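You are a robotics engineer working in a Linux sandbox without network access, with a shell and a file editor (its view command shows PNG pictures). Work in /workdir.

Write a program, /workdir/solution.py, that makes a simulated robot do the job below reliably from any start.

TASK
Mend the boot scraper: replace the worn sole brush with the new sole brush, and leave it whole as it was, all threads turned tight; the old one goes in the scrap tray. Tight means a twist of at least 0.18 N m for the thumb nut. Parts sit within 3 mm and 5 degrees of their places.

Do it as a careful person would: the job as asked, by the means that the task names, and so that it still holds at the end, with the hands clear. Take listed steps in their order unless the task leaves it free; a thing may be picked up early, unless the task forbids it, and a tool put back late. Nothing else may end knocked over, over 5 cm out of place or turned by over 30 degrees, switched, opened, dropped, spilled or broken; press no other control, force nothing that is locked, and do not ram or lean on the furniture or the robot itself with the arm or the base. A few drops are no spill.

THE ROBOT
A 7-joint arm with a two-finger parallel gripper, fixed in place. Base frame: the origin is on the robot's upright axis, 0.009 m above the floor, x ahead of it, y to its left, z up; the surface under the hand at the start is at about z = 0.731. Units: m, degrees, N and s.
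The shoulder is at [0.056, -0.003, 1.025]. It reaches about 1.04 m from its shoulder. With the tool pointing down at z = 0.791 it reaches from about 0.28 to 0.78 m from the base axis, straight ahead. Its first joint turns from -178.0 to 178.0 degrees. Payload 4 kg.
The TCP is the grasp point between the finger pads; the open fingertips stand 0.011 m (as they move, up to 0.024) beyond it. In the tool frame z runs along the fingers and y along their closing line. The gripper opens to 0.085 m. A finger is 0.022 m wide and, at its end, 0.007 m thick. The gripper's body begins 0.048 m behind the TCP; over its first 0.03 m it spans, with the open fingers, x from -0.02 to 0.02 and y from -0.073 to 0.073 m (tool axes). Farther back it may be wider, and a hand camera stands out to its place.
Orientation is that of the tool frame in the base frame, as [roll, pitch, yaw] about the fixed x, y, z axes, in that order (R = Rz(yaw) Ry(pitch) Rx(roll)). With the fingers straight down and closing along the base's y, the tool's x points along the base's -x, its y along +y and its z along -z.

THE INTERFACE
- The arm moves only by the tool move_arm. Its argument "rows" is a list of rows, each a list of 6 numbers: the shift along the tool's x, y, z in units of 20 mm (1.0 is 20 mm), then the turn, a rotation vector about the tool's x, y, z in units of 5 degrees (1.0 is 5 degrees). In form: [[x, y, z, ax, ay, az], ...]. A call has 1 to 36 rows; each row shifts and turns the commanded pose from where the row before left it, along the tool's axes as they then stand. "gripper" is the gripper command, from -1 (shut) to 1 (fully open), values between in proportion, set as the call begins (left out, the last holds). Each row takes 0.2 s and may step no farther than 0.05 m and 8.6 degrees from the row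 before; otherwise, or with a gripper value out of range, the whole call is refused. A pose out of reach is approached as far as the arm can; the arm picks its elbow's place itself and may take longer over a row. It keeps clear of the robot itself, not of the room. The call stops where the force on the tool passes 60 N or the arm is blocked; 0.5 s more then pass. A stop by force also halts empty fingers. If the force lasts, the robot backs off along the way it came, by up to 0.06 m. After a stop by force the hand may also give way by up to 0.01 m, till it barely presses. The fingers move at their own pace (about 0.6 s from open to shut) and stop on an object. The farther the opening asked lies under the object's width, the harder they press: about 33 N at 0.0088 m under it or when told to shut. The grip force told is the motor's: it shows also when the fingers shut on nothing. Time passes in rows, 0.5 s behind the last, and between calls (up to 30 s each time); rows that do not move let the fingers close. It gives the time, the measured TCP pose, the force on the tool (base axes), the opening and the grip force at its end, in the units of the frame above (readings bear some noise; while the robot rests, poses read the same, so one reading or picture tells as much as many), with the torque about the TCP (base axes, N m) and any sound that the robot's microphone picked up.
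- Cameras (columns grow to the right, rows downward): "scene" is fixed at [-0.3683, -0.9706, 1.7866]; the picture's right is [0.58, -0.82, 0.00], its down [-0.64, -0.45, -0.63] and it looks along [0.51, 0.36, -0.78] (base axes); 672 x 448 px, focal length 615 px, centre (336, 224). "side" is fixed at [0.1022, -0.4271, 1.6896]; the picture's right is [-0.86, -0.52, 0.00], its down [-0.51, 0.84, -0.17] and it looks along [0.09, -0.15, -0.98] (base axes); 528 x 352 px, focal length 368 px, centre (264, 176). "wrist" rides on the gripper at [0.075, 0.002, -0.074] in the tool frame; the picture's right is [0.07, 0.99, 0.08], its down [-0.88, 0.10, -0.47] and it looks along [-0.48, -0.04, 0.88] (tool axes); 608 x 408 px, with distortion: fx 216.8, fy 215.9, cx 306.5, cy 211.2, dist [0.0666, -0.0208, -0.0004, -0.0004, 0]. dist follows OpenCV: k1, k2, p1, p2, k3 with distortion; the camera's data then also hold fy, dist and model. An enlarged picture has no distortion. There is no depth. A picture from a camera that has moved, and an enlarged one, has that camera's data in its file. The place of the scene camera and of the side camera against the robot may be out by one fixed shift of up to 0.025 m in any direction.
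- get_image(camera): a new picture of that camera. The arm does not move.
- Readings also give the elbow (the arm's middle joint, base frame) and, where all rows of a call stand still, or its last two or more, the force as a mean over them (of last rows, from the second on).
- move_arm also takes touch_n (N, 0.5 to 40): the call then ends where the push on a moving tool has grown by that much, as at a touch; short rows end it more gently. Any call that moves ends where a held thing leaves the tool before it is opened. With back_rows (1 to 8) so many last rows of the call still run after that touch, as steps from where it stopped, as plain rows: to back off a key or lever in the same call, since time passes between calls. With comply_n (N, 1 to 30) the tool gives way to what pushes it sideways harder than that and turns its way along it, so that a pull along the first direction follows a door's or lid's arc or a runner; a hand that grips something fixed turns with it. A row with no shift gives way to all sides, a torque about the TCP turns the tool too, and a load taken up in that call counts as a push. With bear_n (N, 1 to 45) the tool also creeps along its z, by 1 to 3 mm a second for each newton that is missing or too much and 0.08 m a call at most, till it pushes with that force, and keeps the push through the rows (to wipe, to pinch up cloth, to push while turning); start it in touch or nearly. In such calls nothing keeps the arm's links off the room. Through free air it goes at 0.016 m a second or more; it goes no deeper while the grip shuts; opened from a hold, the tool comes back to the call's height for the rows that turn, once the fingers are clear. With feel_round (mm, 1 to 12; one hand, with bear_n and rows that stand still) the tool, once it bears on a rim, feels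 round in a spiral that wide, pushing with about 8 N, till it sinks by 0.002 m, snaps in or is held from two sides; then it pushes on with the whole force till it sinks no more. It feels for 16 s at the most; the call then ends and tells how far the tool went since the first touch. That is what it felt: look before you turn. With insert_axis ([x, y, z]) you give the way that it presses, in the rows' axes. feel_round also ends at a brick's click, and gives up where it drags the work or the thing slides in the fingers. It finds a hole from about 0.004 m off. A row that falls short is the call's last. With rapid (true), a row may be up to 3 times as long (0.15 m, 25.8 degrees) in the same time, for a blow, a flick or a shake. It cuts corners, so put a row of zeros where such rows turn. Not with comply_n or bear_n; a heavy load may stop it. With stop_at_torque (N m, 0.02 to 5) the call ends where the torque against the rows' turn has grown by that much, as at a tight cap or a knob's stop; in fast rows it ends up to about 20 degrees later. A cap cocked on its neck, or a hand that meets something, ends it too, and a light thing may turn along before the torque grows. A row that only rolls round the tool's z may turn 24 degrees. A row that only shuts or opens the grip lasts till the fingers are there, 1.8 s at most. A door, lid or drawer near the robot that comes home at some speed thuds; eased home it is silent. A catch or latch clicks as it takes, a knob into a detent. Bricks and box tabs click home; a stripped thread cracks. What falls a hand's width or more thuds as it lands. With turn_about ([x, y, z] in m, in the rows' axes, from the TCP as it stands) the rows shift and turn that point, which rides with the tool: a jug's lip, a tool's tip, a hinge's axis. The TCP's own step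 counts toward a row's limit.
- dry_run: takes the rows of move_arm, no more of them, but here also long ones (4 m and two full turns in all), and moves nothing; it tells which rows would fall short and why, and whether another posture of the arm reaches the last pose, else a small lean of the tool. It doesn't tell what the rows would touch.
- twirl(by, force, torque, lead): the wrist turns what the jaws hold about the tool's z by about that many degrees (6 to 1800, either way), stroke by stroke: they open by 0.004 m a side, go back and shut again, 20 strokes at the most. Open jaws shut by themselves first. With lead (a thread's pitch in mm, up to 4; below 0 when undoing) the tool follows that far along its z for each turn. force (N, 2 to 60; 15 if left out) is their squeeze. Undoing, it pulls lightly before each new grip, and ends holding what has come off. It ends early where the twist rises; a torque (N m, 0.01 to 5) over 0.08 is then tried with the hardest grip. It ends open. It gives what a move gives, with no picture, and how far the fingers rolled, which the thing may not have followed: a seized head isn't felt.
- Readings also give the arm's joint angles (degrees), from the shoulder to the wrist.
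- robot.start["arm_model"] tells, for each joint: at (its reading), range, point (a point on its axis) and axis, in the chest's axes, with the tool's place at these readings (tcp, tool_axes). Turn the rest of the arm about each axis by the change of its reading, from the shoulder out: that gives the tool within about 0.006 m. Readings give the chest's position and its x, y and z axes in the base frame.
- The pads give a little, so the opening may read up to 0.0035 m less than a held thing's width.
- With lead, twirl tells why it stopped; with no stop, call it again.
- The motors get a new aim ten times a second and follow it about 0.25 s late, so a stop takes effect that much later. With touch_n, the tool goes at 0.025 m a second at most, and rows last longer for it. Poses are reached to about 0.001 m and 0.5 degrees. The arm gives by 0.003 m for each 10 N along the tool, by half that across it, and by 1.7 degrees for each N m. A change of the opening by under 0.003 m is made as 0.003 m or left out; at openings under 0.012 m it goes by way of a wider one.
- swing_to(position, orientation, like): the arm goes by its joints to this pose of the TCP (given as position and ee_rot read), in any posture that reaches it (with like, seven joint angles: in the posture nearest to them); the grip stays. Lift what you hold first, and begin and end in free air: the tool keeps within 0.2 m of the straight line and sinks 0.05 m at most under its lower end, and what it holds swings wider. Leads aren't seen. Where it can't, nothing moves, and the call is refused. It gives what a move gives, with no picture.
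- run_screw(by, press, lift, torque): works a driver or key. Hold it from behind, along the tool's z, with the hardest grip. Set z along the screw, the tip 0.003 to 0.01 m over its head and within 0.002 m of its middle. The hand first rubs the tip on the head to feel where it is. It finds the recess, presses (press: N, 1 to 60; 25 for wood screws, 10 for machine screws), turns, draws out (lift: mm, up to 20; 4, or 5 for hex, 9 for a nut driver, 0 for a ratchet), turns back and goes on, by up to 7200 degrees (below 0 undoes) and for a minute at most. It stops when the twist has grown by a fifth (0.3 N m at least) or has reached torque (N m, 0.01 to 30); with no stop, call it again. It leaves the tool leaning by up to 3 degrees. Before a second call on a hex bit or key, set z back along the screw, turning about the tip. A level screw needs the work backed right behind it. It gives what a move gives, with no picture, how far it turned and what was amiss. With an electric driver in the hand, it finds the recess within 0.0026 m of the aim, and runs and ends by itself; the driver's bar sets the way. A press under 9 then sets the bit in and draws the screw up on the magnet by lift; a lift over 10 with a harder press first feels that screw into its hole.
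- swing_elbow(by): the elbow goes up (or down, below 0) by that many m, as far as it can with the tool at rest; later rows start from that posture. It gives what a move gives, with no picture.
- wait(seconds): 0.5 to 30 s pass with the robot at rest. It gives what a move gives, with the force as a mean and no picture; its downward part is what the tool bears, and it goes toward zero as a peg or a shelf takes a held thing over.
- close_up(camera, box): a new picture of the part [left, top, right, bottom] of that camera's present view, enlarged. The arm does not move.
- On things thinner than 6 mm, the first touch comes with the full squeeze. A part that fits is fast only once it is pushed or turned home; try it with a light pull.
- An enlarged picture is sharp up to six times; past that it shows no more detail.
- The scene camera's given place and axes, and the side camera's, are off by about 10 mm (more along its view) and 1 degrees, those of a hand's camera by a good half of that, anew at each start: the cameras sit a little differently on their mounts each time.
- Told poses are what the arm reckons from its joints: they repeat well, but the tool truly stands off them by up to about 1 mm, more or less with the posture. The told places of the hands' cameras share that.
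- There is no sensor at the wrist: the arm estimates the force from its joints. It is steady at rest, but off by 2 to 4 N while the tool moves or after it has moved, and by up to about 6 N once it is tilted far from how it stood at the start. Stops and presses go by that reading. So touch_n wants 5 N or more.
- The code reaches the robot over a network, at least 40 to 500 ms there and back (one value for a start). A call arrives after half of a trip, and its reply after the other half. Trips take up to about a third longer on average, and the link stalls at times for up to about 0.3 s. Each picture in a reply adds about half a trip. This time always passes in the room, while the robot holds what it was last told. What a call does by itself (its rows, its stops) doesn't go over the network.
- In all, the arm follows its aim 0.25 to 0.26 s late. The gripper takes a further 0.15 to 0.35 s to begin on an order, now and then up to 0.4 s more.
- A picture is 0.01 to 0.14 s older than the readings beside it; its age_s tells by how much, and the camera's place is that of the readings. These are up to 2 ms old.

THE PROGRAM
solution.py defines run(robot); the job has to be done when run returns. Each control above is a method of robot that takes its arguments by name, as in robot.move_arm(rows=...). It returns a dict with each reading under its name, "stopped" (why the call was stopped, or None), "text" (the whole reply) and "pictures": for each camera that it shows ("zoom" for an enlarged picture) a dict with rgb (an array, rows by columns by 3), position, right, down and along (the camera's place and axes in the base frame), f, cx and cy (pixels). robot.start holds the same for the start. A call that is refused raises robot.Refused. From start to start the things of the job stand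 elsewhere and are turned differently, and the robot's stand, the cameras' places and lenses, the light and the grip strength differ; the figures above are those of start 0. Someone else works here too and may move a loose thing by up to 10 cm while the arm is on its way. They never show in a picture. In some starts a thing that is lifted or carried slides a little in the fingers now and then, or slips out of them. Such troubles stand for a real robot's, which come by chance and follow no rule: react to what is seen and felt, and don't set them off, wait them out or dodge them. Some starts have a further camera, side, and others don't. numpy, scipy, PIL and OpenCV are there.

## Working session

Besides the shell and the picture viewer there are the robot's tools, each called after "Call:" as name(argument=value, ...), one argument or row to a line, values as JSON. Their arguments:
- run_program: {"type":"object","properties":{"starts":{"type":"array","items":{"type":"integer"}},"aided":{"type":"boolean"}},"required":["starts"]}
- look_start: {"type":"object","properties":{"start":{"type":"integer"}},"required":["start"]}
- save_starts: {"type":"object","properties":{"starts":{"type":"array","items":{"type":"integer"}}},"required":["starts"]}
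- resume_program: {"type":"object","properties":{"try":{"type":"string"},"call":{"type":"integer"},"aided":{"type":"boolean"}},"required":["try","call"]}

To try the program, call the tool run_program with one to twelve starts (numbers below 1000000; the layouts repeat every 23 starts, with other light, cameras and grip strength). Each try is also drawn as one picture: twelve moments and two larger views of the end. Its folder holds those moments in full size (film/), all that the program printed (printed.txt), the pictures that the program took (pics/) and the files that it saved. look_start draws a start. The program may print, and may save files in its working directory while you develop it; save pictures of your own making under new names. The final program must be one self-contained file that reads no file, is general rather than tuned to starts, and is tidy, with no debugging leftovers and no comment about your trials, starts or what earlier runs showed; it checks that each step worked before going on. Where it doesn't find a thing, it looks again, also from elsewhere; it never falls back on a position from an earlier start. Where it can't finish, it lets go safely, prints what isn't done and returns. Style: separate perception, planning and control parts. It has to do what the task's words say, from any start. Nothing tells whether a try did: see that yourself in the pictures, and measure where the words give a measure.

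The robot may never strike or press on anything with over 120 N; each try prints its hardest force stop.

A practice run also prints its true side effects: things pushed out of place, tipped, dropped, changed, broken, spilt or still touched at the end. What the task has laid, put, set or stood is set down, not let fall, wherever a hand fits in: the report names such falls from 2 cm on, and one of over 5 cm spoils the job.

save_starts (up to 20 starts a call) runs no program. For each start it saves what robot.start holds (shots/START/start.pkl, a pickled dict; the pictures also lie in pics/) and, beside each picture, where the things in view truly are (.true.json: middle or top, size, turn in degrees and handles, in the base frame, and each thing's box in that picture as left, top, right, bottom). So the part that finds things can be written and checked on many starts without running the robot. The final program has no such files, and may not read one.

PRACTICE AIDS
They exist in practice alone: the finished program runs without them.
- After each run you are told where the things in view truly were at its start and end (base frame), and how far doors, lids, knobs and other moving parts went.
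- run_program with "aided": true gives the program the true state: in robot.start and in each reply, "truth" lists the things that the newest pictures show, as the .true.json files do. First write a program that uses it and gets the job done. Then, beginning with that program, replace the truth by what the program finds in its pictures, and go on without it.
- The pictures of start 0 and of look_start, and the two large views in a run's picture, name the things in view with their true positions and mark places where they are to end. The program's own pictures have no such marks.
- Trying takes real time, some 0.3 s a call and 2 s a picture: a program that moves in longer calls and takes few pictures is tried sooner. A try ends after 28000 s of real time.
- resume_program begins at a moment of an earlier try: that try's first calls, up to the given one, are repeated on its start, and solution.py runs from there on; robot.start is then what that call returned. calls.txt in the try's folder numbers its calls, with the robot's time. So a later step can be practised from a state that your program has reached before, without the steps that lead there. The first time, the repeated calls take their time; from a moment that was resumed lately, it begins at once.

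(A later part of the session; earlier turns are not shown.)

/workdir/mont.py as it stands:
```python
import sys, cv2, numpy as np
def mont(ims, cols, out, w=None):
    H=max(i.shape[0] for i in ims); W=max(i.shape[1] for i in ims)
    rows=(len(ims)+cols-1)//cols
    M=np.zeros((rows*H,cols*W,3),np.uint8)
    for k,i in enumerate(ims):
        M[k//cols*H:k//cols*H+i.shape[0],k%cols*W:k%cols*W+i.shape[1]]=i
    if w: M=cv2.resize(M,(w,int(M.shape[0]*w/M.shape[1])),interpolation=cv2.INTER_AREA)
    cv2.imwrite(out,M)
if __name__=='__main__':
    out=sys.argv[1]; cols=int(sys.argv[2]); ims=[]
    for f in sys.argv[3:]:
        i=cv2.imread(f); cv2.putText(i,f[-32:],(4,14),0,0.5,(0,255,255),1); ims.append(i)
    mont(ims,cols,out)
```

View /workdir/v/a.png

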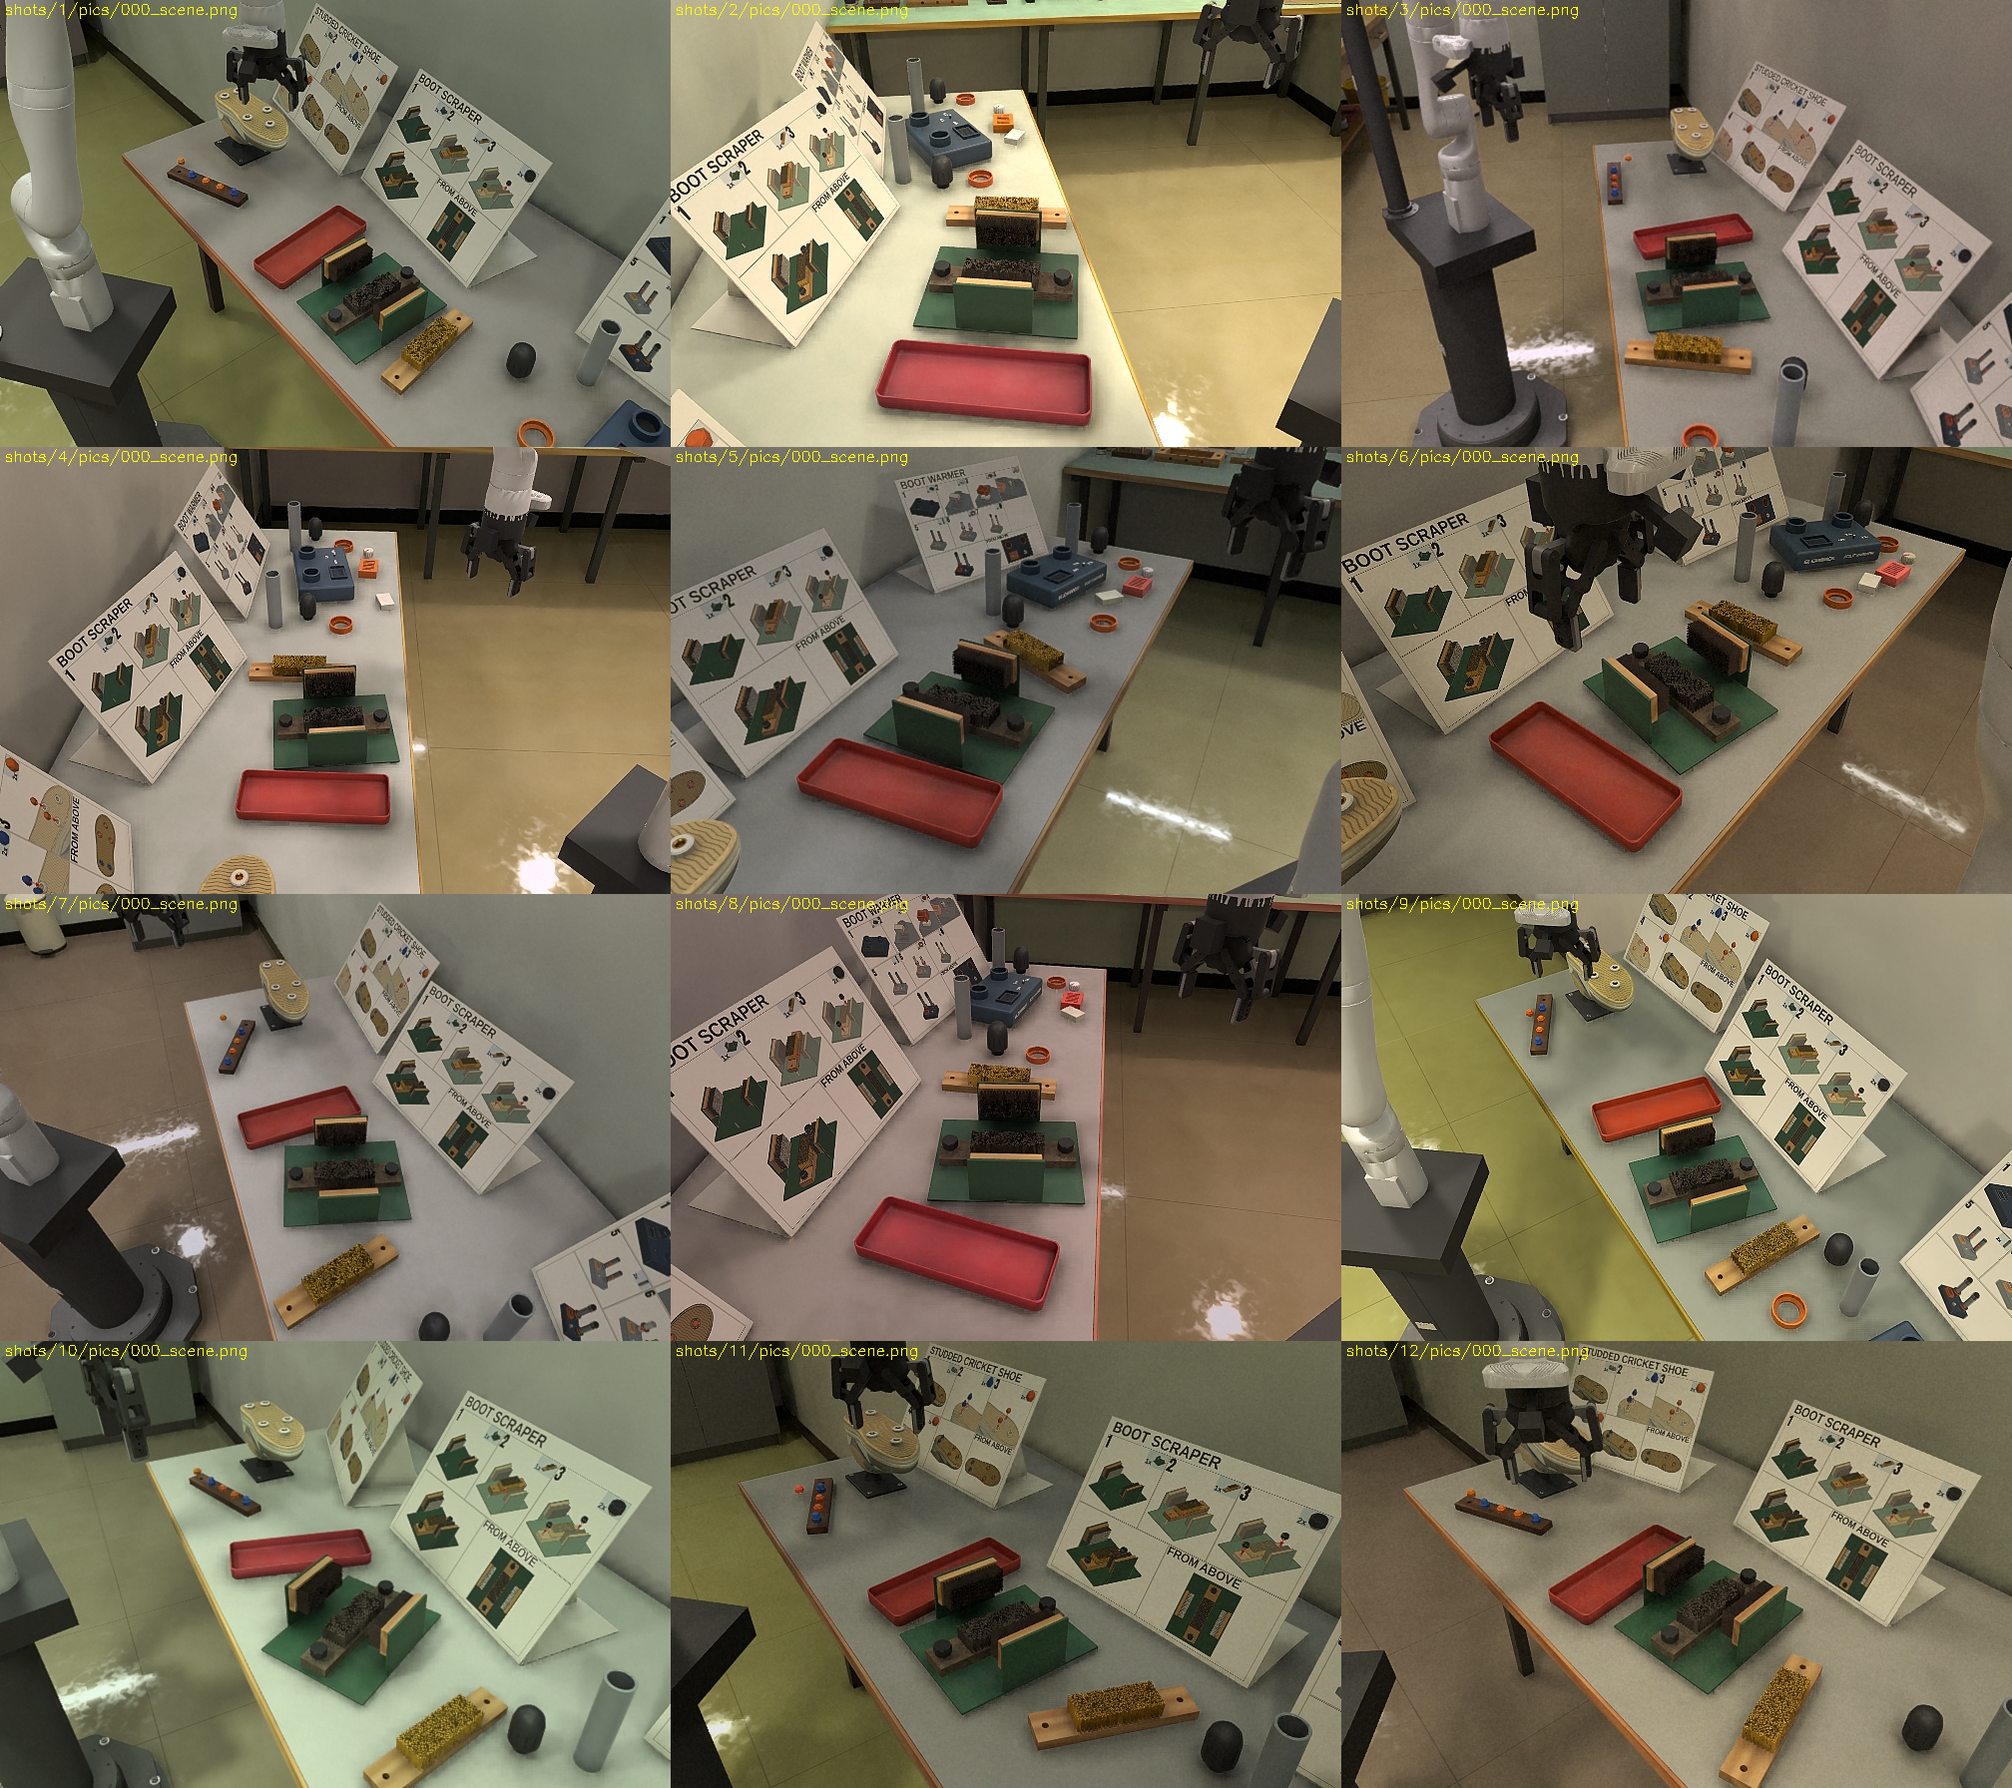

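View /workdir/v/b.png

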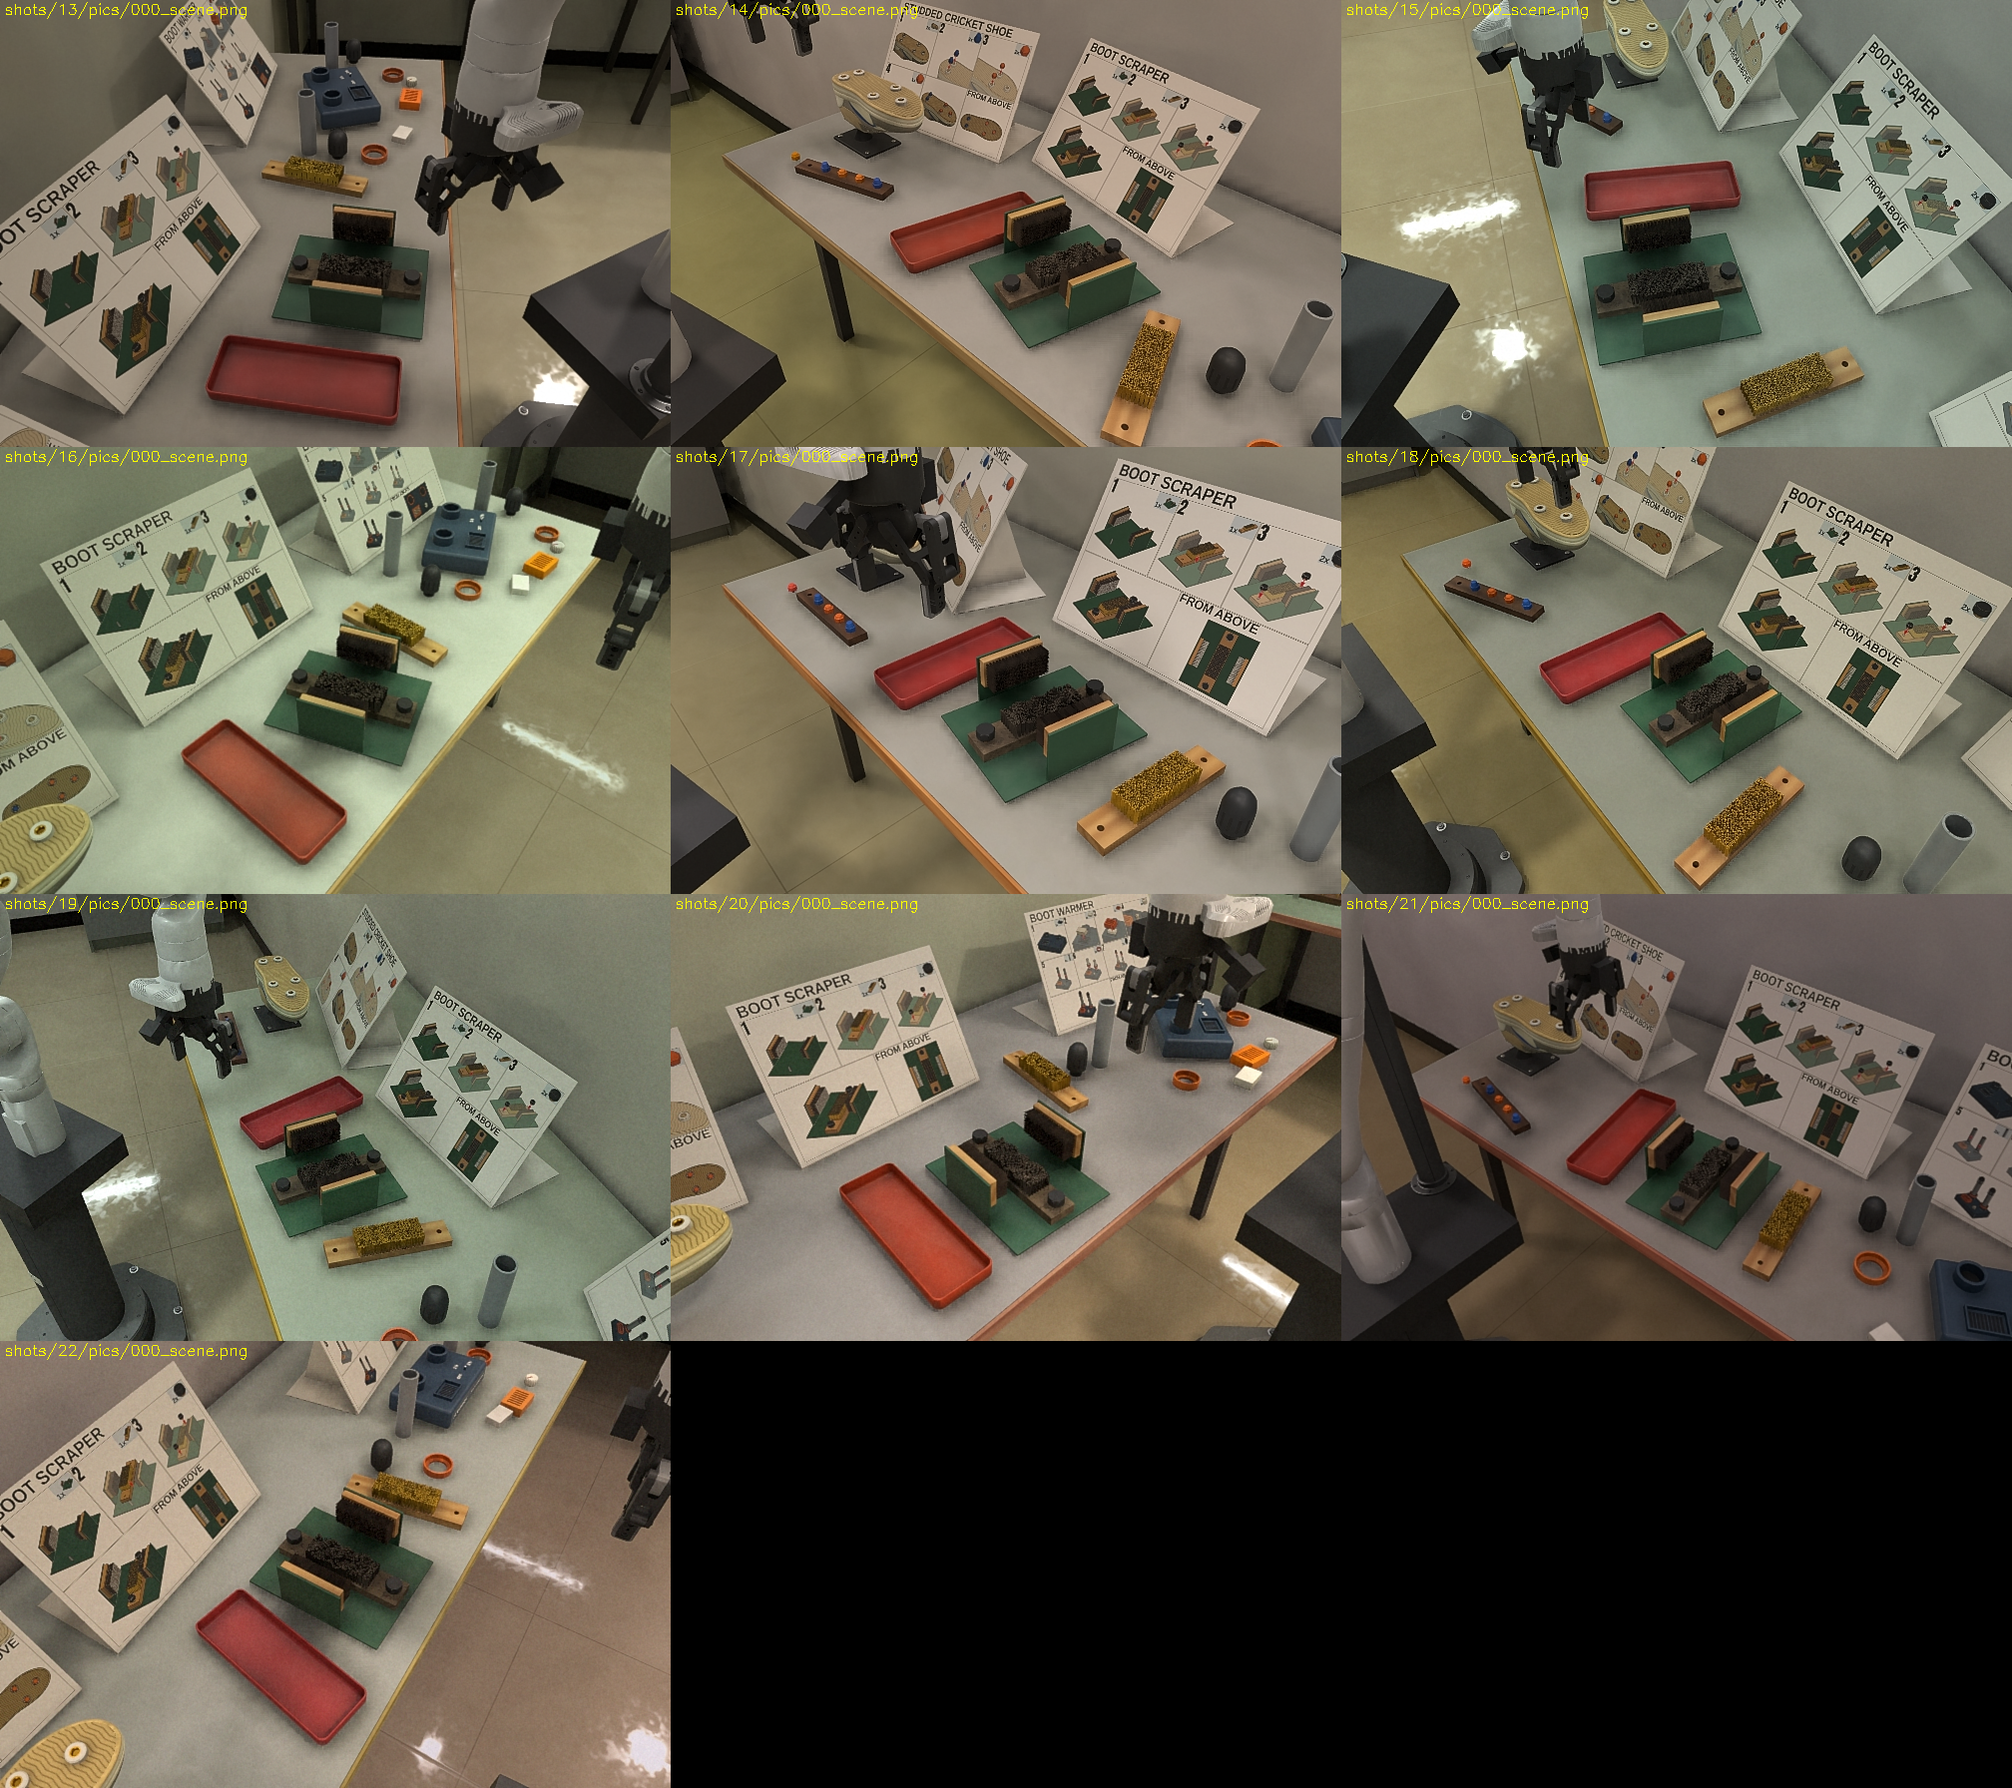

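```bash
cd /workdir; cat > devlib.py <<'E'
import numpy as np, pickle
from scipy.spatial.transform import Rotation as Rot
def down(yaw):
    c,s=np.cos(np.radians(yaw)),np.sin(np.radians(yaw))
    return np.array([[c,s,0],[s,-c,0],[0,0,-1.0]])
class A:
    def __init__(s,robot):
        s.r=robot; s.last=robot.start; s.log=[]; s.truth={}; s.note(robot.start,'start')
    def note(s,r,tag):
        if 'position' in r: s.last=r
        s.log.append((tag,r))
        return r
    def save(s): pickle.dump(s.log,open('log.pkl','wb'))
    @property
    def p(s): return np.array(s.last['position'])
    @property
    def R(s): return Rot.from_euler('xyz',s.last['ee_rot'],degrees=True).as_matrix()
    def show(s,tag):
        r=s.last
        print(tag,'t',r['time_s'],r['position'],r['ee_rot'],'F',r['ft_force'],'M',r['moment'],'w',r['grip_width'],r['grasp_force'],'j',r['joint angles'],r['stopped'],list(r.get('pictures',{})))
    def go(s,p,R=None,step=0.03,ang=8,**kw):
        p0,R0=s.p,s.R
        R=R0 if R is None else R
        rv=Rot.from_matrix(R0.T@R).as_rotvec()
        n=int(max(1,np.ceil(np.linalg.norm(p-p0)/step),np.ceil(np.degrees(np.linalg.norm(rv))/ang)))
        rows=[]
        for i in range(n):
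            Ri=R0@Rot.from_rotvec(rv*i/n).as_matrix()
            rows.append([*(Ri.T@(p-p0)/n/0.02),*(np.degrees(rv)/n/5)])
        for i in range(0,n,36):
            r=s.note(s.r.move_arm(rows=[[float(x) for x in q] for q in rows[i:i+36]],**kw),'go')
            if r['stopped']: break
        s.show('go %s'%np.round(p,4))
        return r
    def grip(s,w,n=1):
        r=s.note(s.r.move_arm(rows=[[0]*6]*n,gripper=float(np.clip(w/0.085*2-1,-1,1))),'grip'); s.show('grip'); return r
    def img(s,cam='wrist',tag='img'):
        return s.note(s.r.get_image(camera=cam),tag)
    def zoom(s,cam,box,tag='zoom'):
        return s.note(s.r.close_up(camera=cam,box=[int(b) for b in box]),tag)
def proj(c,P):
    d=np.asarray(P)-c['position']; z=d@c['along']; x=d@c['right']/z; y=d@c['down']/z
    if 'dist' in c:
        k1,k2,p1,p2,k3=c['dist']; r2=x*x+y*y; g=1+k1*r2+k2*r2*r2
        x,y=x*g+2*p1*x*y+p2*(r2+2*x*x),y*g+p1*(r2+2*y*y)+2*p2*x*y
    return np.stack([c['cx']+c['f']*x,c['cy']+c.get('fy',c['f'])*y],-1)
def things(r,name):
    t=r['truth']
    if isinstance(t,dict): t=t['things']
    return [x for x in t if x['name']==name and 'centre' in x]
E
cat > e1.py <<'E'
def run(robot):
    a=A(robot)
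    try:
        print(robot.start['truth'])
        st=robot.start
        sc=things(st,'boot scraper')[0]; c=np.array(sc['centre']); z0=sc['foot_top_z'][0]
        nb=things(st,'new sole brush')[0]
        r=a.zoom('side',[80,0,280,130]); print(r['text']); print({k:v for k,v in r['pictures']['zoom'].items() if k!='rgb'}, r['pictures']['zoom']['rgb'].shape, list(r))
        a.zoom('side',[170,115,350,235])
        a.zoom('scene',[265,200,445,320])
        yaw=sc['yaw']+90
        u=np.array([np.cos(np.radians(yaw)),np.sin(np.radians(yaw)),0])
        r=a.go(np.array([c[0],c[1],z0+0.28])-0.05*u,down(-110)); print(r['text'])
        a.go(np.array([c[0],c[1],z0+0.22])+0.0*u,down(yaw)); r=a.img(); print(r['text'])
        a.go(np.array([c[0],c[1],z0+0.14])+0.0*u,down(yaw)); a.img()
        n=np.array(things(st,'thumb nut')[0]['centre'])
        a.go(np.array([n[0],n[1],z0+0.10]),down(yaw)); r=a.img()
        q=proj(r['pictures']['wrist'],n); r=a.zoom('wrist',[q[0]-60,q[1]-40,q[0]+60,q[1]+40])
        print({k:v for k,v in r['pictures']['zoom'].items() if k!='rgb'}, r['pictures']['zoom']['rgb'].shape)
        a.go(np.array([n[0],n[1],z0+0.2]),down(yaw))
        b=np.array(nb['centre'])
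        a.go(np.array([b[0],b[1],z0+0.2]),down(yaw)); a.img()
        a.go(np.array([b[0],b[1],z0+0.1]),down(yaw)); r=a.img()
        for sg in(-1,1):
            h=b+sg*0.099*u; h[2]=z0+0.017
            q=proj(r['pictures']['wrist'],h); a.zoom('wrist',[q[0]-60,q[1]-40,q[0]+60,q[1]+40])
    finally:
        a.save()
E
cat devlib.py e1.py > solution.py
```

```text
(no output)
```

Call:
run_program(
  starts=[0],
  aided=true,
)

```text
start 0: the program crashed; ended at 18 s after 18 calls; force stops 0; side effects: none; picture: runs/003_start0/film.png
truly, at the start (base frame, m): boot scraper middle [0.25, -0.543, 0.779], turned -135.0 degrees; new sole brush middle [0.142, -0.757, 0.752], turned 45.0 degrees; thumb nut middle [0.179, -0.474, 0.766], turned -135.0 degrees; thumb nut middle [0.32, -0.612, 0.768], turned -117.0 degrees; worn sole brush middle [0.25, -0.543, 0.76], turned -135.0 degrees; scrap tray top [0.361, -0.362, 0.735], turned -131.0 degrees; scrap tray middle [0.361, -0.362, 0.745], turned -131.0 degrees; long stud middle [0.469, -0.134, 0.754], turned -146.0 degrees; short stud middle [0.506, -0.109, 0.752], turned -146.0 degrees
truly, at the end (base frame, m): boot scraper middle [0.25, -0.543, 0.779], turned -135.0 degrees; new sole brush middle [0.142, -0.757, 0.752], turned 45.0 degrees; thumb nut middle [0.179, -0.474, 0.766], turned -135.0 degrees; thumb nut middle [0.32, -0.612, 0.768], turned -117.0 degrees; worn sole brush middle [0.25, -0.543, 0.76], turned -135.0 degrees; scrap tray top [0.361, -0.362, 0.735], turned -131.0 degrees; nozzle middle [0.036, -0.791, 0.77], turned -77.0 degrees; air tube middle [0.025, -0.91, 0.806], turned -91.0 degrees; drip cup middle [-0.072, -0.797, 0.739], turned -125.0 degrees;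 leaflet middle [0.521, -0.729, 0.859], turned -119.0 degrees; felt filter middle [-0.195, -0.853, 0.741], turned -107.0 degrees; boot warmer base middle [-0.1, -1.004, 0.768], turned -144.0 degrees; scrap tray middle [0.361, -0.362, 0.745], turned -131.0 degrees; leaflet middle [0.131, -1.142, 0.859], turned -146.0 degrees
[-77.4, 32.6, -7.6, 68.7, 4.1, 79.4, -39.7]
elbow: [0.1039, -0.222, 1.3801]
joints allow a turn about the tool's z of: [150.0, -250.0]
chest position: [0.0002, -0.0, 1.0247]
chest axes: [[1.0, 0.0, 0.0], [0.0, 1.0, 0.0], [0.0, 0.0, 1.0]]
go [ 0.25  -0.543  0.951] t 6.2 [0.25, -0.544, 0.9511] [179.9, -0.4, -44.9] F [-0.3, -0.2, 1.5] M [0.0, 0.04, -0.1] w 0.0852 0.0 j [-81.4, 42.1, -21.6, 65.0, 14.8, 75.0, 16.3] None []
taken
go [ 0.25  -0.543  0.871] t 7.9 [0.2507, -0.5425, 0.8718] [179.9, 0.1, -45.0] F [2.0, 0.2, -0.7] M [-0.1, 0.31, 0.02] w 0.0852 0.0 j [-80.7, 46.4, -19.6, 72.0, 15.8, 64.2, 14.9] None []
go [ 0.179 -0.474  0.831] t 9.8 [0.1784, -0.4737, 0.831] [179.9, -0.1, -45.0] F [1.2, 0.2, 0.9] M [-0.06, 0.18, -0.06] w 0.0852 0.1 j [-89.0, 40.1, -20.5, 94.8, 17.7, 48.2, 16.0] None []
{'position': array([ 0.2309, -0.5287,  0.9055]), 'right': array([-0.653 , -0.7528, -0.0832]), 'down': array([-0.6905,  0.5467,  0.4737]), 'along': array([-0.3112,  0.3667, -0.8768]), 'f': 1104.0, 'cx': 276.2, 'cy': 210.7, 'age_s': 0.075} (410, 608, 3)
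go [ 0.179 -0.474  0.931] t 12.1 [0.179, -0.4741, 0.931] [179.9, 0.0, -45.0] F [-0.1, -0.5, 1.0] M [-0.06, 0.03, 0.0] w 0.0852 0.0 j [-90.0, 32.2, -22.3, 87.4, 13.3, 62.9, 19.8] None []
go [ 0.142 -0.757  0.931] t 15.1 [0.1492, -0.6988, 0.9289] [-179.9, -0.4, -45.3] F [0.5, 0.0, 0.9] M [-0.1, 0.19, -0.05] w 0.0852 0.0 j [-83.2, 72.4, -15.3, 2.2, 14.8, 105.2, 37.2] None []
go [ 0.142 -0.757  0.831] t 17.1 [0.148, -0.7027, 0.9187] [179.7, -0.3, -45.3] F [0.7, 0.6, 2.4] M [-0.15, 0.12, -0.03] w 0.0852 0.1 j [-83.4, 72.5, -15.1, 4.2, 14.9, 103.1, 37.0] None []
Traceback (most recent call last):
  File "solution.py", line 76, in run
    q=proj(r['pictures']['wrist'],h); a.zoom('wrist',[q[0]-60,q[1]-40,q[0]+60,q[1]+40])
                                      ~~~~~~^^^^^^^^^^^^^^^^^^^^^^^^^^^^^^^^^^^^^^^^^^^
  File "solution.py", line 40, in zoom
    return s.note(s.r.close_up(camera=cam,box=[int(b) for b in box]),tag)
                  ~~~~~~~~~~~~^^^^^^^^^^^^^^^^^^^^^^^^^^^^^^^^^^^^^^
Refused: -23 is not a number from 0 to 408
```

```bash
cd /workdir; ls runs/003_start0 runs/003_start0/pics; head -c 5000 runs/003_start0/printed.txt | tail -c 3000; python3 - <<'E'
import pickle, json, numpy as np
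for s in range(23):
    st=pickle.load(open(f'shots/{s}/start.pkl','rb'))
    m=st['arm_model']; c=np.array(st['chest position']); p0=c+m['point'][0]
    T=json.load(open(f'shots/{s}/pics/000_scene.true.json'))['things']
    d=lambda n:[round(float(np.linalg.norm((np.array(t['centre'])-p0)[:2])),3) for t in T if t['name']==n and 'centre' in t]
    print(s,c,m['point'][0],'nuts',d('thumb nut'),'new',d('new sole brush'),'tray',d('scrap tray'))
E
```

```text
runs/003_start0:
calls.txt
film
film.png
log.pkl
pics
printed.txt
solution.py

runs/003_start0/pics:
000_scene.json
000_scene.png
000_side.json
000_side.png
000_wrist.json
000_wrist.png
001_zoom.json
001_zoom.png
002_zoom.json
002_zoom.png
003_zoom.json
003_zoom.png
007_wrist.json
007_wrist.png
009_wrist.json
009_wrist.png
011_wrist.json
011_wrist.png
012_zoom.json
012_zoom.png
016_wrist.json
016_wrist.png
018_wrist.json
018_wrist.png
020_zoom.json
020_zoom.png
cy': 464.6, 'age_s': 0.075} (352, 528, 3) ['stopped', 'text', '2.64 times; it has an f, cx and cy of its own', 'truth', 'pictures']
go [ 0.2146 -0.5076  1.011 ] t 3.6 [0.2143, -0.5078, 1.011] [179.8, 0.3, -110.0] F [0.1, 0.8, 0.4] M [-0.07, 0.01, 0.01] w 0.0852 0.1 j [-77.4, 32.6, -7.6, 68.7, 4.1, 79.4, -39.7] None []
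time_s: 3.6
position: [0.2143, -0.5078, 1.011]
ee_rot: [179.8, 0.3, -110.0]
ft_force: [0.1, 0.8, 0.4]
moment: [-0.07, 0.01, 0.01]
grip_width: 0.0852
grasp_force: 0.1
joint angles: [-77.4, 32.6, -7.6, 68.7, 4.1, 79.4, -39.7]
elbow: [0.1039, -0.222, 1.3801]
joints allow a turn about the tool's z of: [150.0, -250.0]
chest position: [0.0002, -0.0, 1.0247]
chest axes: [[1.0, 0.0, 0.0], [0.0, 1.0, 0.0], [0.0, 0.0, 1.0]]
go [ 0.25  -0.543  0.951] t 6.2 [0.25, -0.544, 0.9511] [179.9, -0.4, -44.9] F [-0.3, -0.2, 1.5] M [0.0, 0.04, -0.1] w 0.0852 0.0 j [-81.4, 42.1, -21.6, 65.0, 14.8, 75.0, 16.3] None []
taken
go [ 0.25  -0.543  0.871] t 7.9 [0.2507, -0.5425, 0.8718] [179.9, 0.1, -45.0] F [2.0, 0.2, -0.7] M [-0.1, 0.31, 0.02] w 0.0852 0.0 j [-80.7, 46.4, -19.6, 72.0, 15.8, 64.2, 14.9] None []
go [ 0.179 -0.474  0.831] t 9.8 [0.1784, -0.4737, 0.831] [179.9, -0.1, -45.0] F [1.2, 0.2, 0.9] M [-0.06, 0.18, -0.06] w 0.0852 0.1 j [-89.0, 40.1, -20.5, 94.8, 17.7, 48.2, 16.0] None []
{'position': array([ 0.2309, -0.5287,  0.9055]), 'right': array([-0.653 , -0.7528, -0.0832]), 'down': array([-0.6905,  0.5467,  0.4737]), 'along': array([-0.3112,  0.3667, -0.8768]), 'f': 1104.0, 'cx': 276.2, 'cy': 210.7, 'age_s': 0.075} (410, 608, 3)
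go [ 0.179 -0.474  0.931] t 12.1 [0.179, -0.4741, 0.931] [179.9, 0.0, -45.0] F [-0.1, -0.5, 1.0] M [-0.06, 0.03, 0.0] w 0.0852 0.0 j [-90.0, 32.2, -22.3, 87.4, 13.3, 62.9, 19.8] None []
go [ 0.142 -0.757  0.931] t 15.1 [0.1492, -0.6988, 0.9289] [-179.9, -0.4, -45.3] F [0.5, 0.0, 0.9] M [-0.1, 0.19, -0.05] w 0.0852 0.0 j [-83.2, 72.4, -15.3, 2.2, 14.8, 105.2, 37.2] None []
go [ 0.142 -0.757  0.831] t 17.1 [0.148, -0.7027, 0.9187] [179.7, -0.3, -45.3] F [0.7, 0.6, 2.4] M [-0.15, 0.12, -0.03] w 0.0852 0.1 j [-83.4, 72.5, -15.1, 4.2, 14.9, 103.1, 37.0] None []
Traceback (most recent call last):
  File "solution.py", line 76, in run
    q=proj(r['pictures']['wrist'],h); a.zoom('wrist',[q[0]-60,q[1]-40,q[0]+60,q[1]+40])
                                      ~~~~~~^^^^^^^^^^^^^^^^^^^^^^^^^^^^^^^^^^^^^^^^^^^
  File "solution.py", line 40, in zoom
    return s.note(s.r.close_up(camera=cam,box=[int(b) for b in box]),tag)
                  ~~~~~~~~~~~~^^^^^^^^^^^^^^^^^^^^^^^^^^^^^^^^^^^^^^
Refused: -23 is not a number from 0 to 408
0 [ 2.0000e-04 -0.0000e+00  1.0247e+00] [0.06, 0.0, -0.1284] nuts [0.489, 0.665] new [0.761] tray [0.471]
1 [ 1.000e-04 -0.000e+00  1.025e+00] [0.06, 0.0, -0.1284] nuts [0.493, 0.649] new [0.678] tray [0.481]
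2 [1.0000e-04 0.0000e+00 1.0249e+00] [0.06, 0.0, -0.1284] nuts [0.497, 0.688] new [0.688] tray []
3 [-1.0000e-04  1.0000e-04  1.0248e+00] [0.06, 0.0, -0.1284] nuts [0.568, 0.718] new [0.728] tray []
4 [0.     0.     1.0249] [0.06, 0.0, -0.1284] nuts [0.555, 0.718] new [0.794] tray []
5 [-0.0000e+00 -1.0000e-04  1.0248e+00] [0.06, 0.0, -0.1284] nuts [0.496, 0.678] new [0.687] tray []
6 [-0.      0.      1.0246] [0.06, 0.0, -0.1284] nuts [0.48, 0.67] new [0.727] tray [0.497]
7 [-1.0000e-04  1.0000e-04  1.0247e+00] [0.06, 0.0, -0.1284] nuts [0.573, 0.77] new [0.705] tray []
8 [-1.0000e-04 -1.0000e-04  1.0249e+00] [0.06, 0.0, -0.1284] nuts [0.541, 0.674] new [0.791] tray []
9 [1.0000e-04 0.0000e+00 1.0248e+00] [0.06, 0.0, -0.1284] nuts [0.508, 0.697] new [0.73] tray [0.554]
10 [1.0000e-04 0.0000e+00 1.0247e+00] [0.06, 0.0, -0.1284] nuts [0.639, 0.718] new [0.841] tray []
11 [ 1.0000e-04 -1.0000e-04  1.0245e+00] [0.06, 0.0, -0.1284] nuts [0.501, 0.653] new [0.75] tray [0.501]
12 [-2.0000e-04 -1.0000e-04  1.0248e+00] [0.06, 0.0, -0.1284] nuts [0.579, 0.753] new [0.713] tray [0.575]
13 [ 1.0000e-04 -1.0000e-04  1.0251e+00] [0.06, 0.0, -0.1284] nuts [0.443, 0.631] new [0.685] tray [0.638]
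14 [ 1.0000e-04 -1.0000e-04  1.0248e+00] [0.06, 0.0, -0.1284] nuts [0.527, 0.725] new [0.696] tray []
15 [-1.0000e-04 -1.0000e-04  1.0248e+00] [0.06, 0.0, -0.1284] nuts [0.448, 0.647] new [0.692] tray [0.637]
16 [0.     0.     1.0248] [0.06, 0.0, -0.1284] nuts [0.592, 0.711] new [0.81] tray []
17 [0.0000e+00 1.0000e-04 1.0248e+00] [0.06, 0.0, -0.1284] nuts [0.508, 0.698] new [0.72] tray [0.551]
18 [-0.0000e+00 -1.0000e-04  1.0249e+00] [0.06, 0.0, -0.1284] nuts [0.568, 0.719] new [0.711] tray [0.487]
19 [0.     0.     1.0247] [0.06, 0.0, -0.1284] nuts [0.552, 0.708] new [0.773] tray [0.56]
20 [0.     0.     1.0248] [0.06, 0.0, -0.1284] nuts [0.534, 0.657] new [0.61] tray []
21 [2.0000e-04 0.0000e+00 1.0249e+00] [0.06, 0.0, -0.1284] nuts [0.529, 0.688] new [0.721] tray [0.522]
22 [-0.     -0.      1.0248] [0.06, 0.0, -0.1284] nuts [0.49, 0.66] new [0.695] tray []
```

```bash
cd /workdir; R=runs/003_start0/pics; python3 mont.py v/a.png 3 $R/001_zoom.png $R/002_zoom.png $R/003_zoom.png $R/007_wrist.png $R/009_wrist.png $R/011_wrist.png $R/012_zoom.png $R/018_wrist.png $R/020_zoom.png
```

```text
(no output)
```

View /workdir/v/a.png

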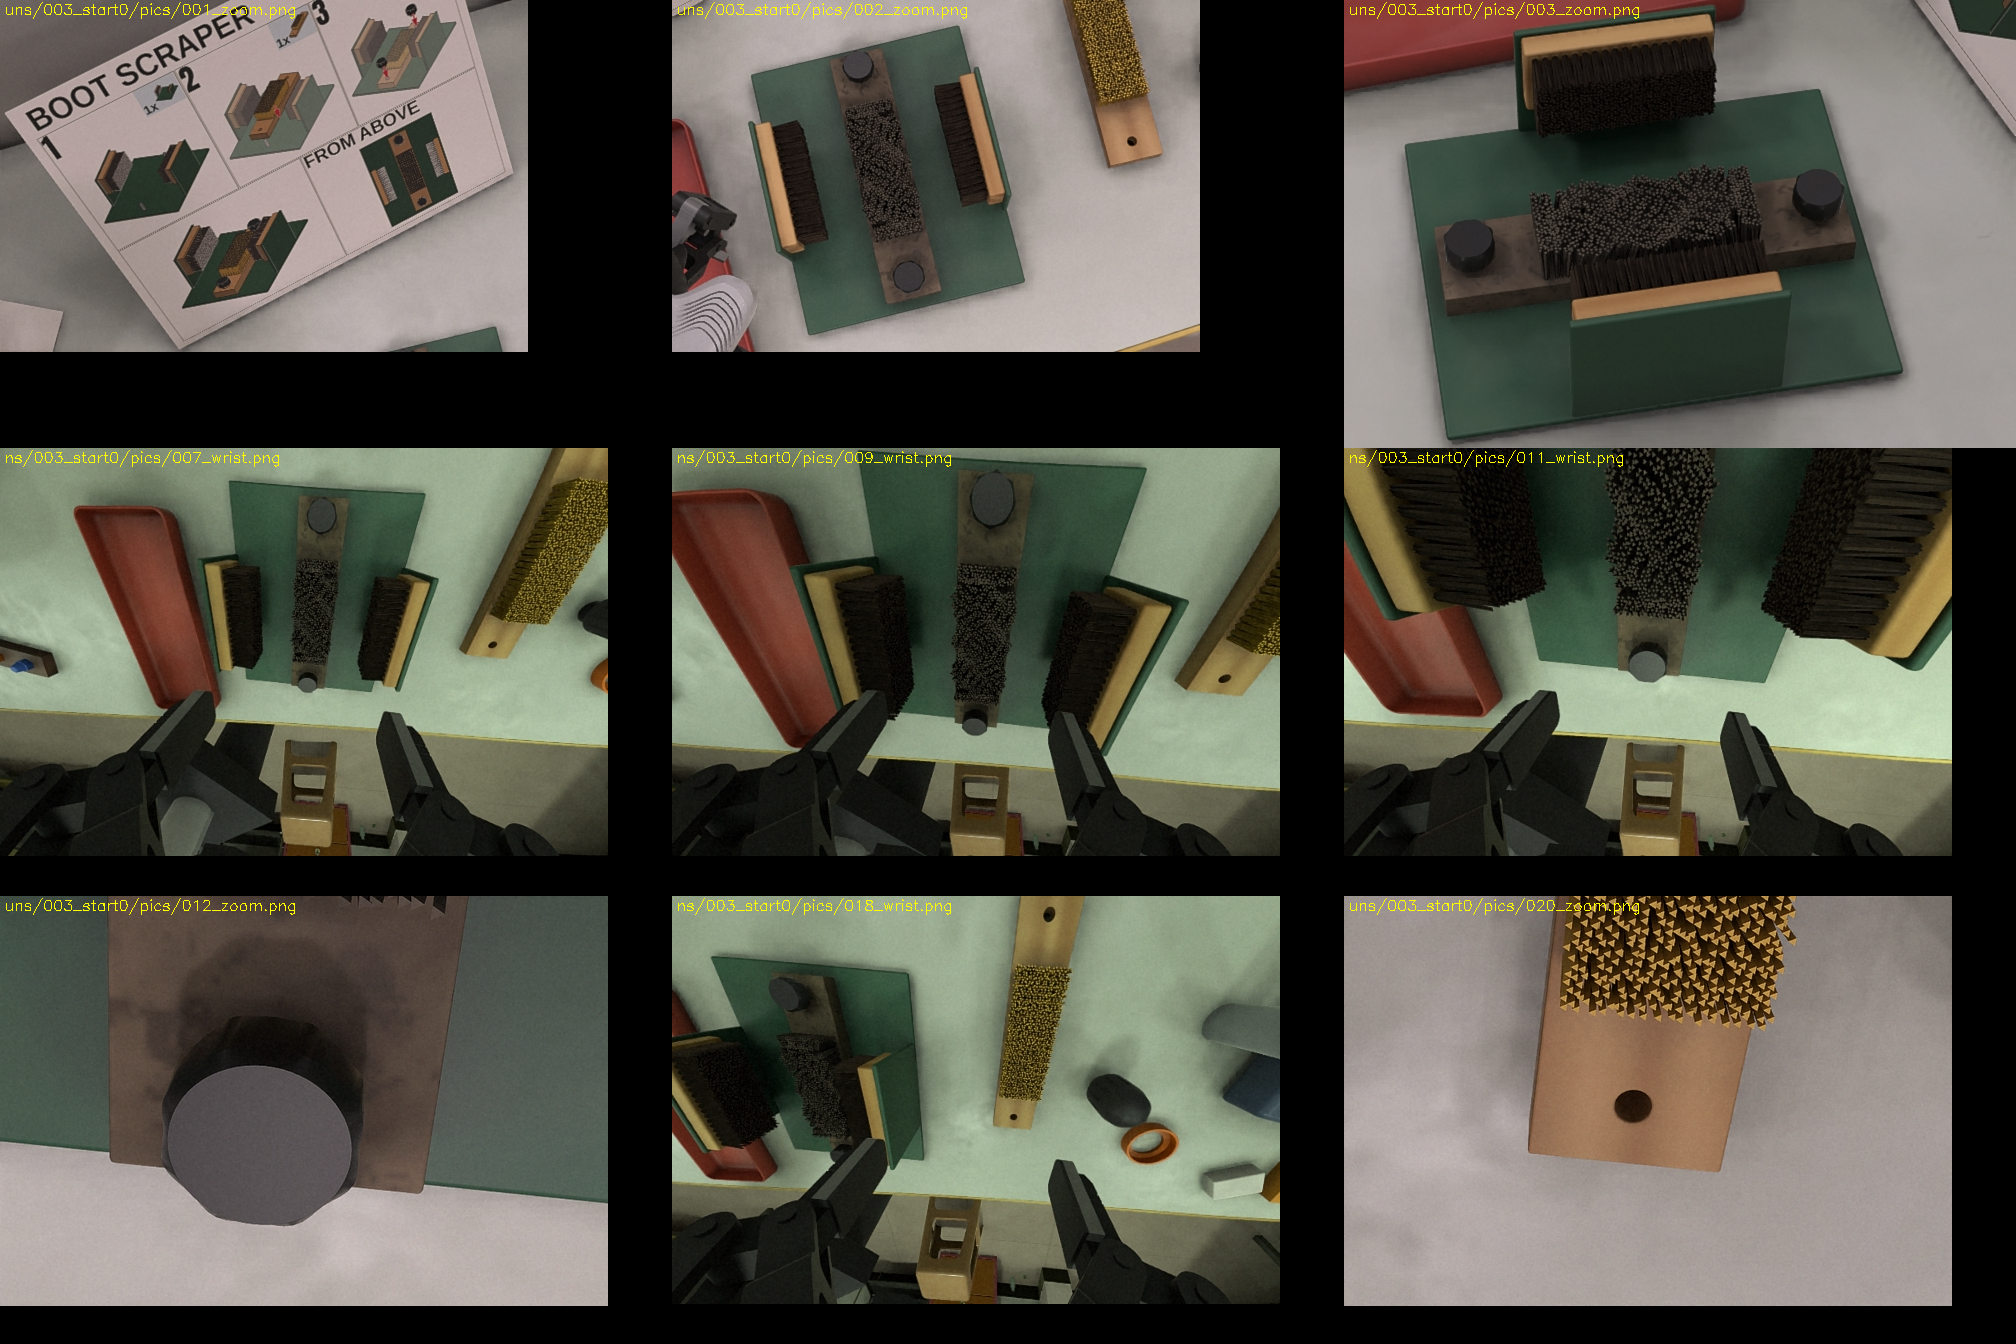

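```bash
cd /workdir; cat >> devlib.py <<'E'
def zoom_at(a,P,half=51,tag='zoom'):
    r=a.img(tag=tag+'_full'); q=proj(r['pictures']['wrist'],P); h=half*2/3
    q=np.clip(q,[half,h],[608-half,408-h])
    return a.zoom('wrist',[q[0]-half,q[1]-h,q[0]+half,q[1]+h],tag)
def extra(r):
    print('   >>',[l for l in r['text'].split('\n') if l.split(':')[0] not in ('time_s','position','ee_rot','ft_force','moment','grip_width','grasp_force','joint angles','elbow','chest position','chest axes')],[k for k in r if k not in ('time_s','position','ee_rot','ft_force','moment','grip_width','grasp_force','joint angles','elbow','chest position','chest axes','text','truth','pictures','stopped')])
def tr(r):
    t=r.get('truth') or []
    if isinstance(t,dict): t=t['things']
    for x in t:
        if 'centre' in x and x['name'] in('thumb nut','boot scraper','worn sole brush','new sole brush'): print('      T',x['name'],x['centre'],x['yaw'],x['tilt'],x['foot_top_z'])
UP=np.array([0,0,1.0])
E
cat > e2.py <<'E'
def run(robot):
    a=A(robot)
    try:
        st=robot.start
        sc=things(st,'boot scraper')[0]; c=np.array(sc['centre']); z0=sc['foot_top_z'][0]
        yaw=sc['yaw']+90
        u=np.array([np.cos(np.radians(yaw)),np.sin(np.radians(yaw)),0]); v=np.cross(UP,u)
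        for k,nt in enumerate(things(st,'thumb nut')):
            n=np.array(nt['centre']); n[2]=nt['foot_top_z'][1]
            a.go(n+0.15*UP,down(yaw),gripper=0.1)
            a.go(n+0.04*UP,down(yaw)); tr(zoom_at(a,n))
            a.go(n+0.009*UP,down(yaw),step=0.01,touch_n=8)
            a.go(n+0.009*UP,down(yaw))
            a.grip(0.024); a.grip(0.024,3); tr(zoom_at(a,n))
            for i in range(8):
                r=a.note(robot.twirl(by=-720,lead=-1.25,force=20,torque=1.0),'twirl'); a.show('twirl'); extra(r); tr(a.img())
                if r['grasp_force']>3: break
            tr(zoom_at(a,n))
            a.go(a.p+0.03*UP,step=0.005,touch_n=8); tr(zoom_at(a,n))
            a.zoom('scene',[265,200,445,320])
            P=n+0.065*v+0.005*u*(2*k-1); P[2]=a.p[2]
            a.go(P,down(yaw+90)); tr(zoom_at(a,n-0.01*UP))
            P[2]=z0+0.008+0.02
            a.go(P,down(yaw+90),step=0.003,touch_n=6); extra(a.last)
            a.grip(0.045); extra(a.last)
            a.go(a.p+0.05*UP); tr(zoom_at(a,P))
            a.go(a.p+0.08*UP)
        a.zoom('scene',[265,200,445,320])
    finally:
        a.save()
E
cat devlib.py e2.py > solution.py
```

```text
(no output)
```

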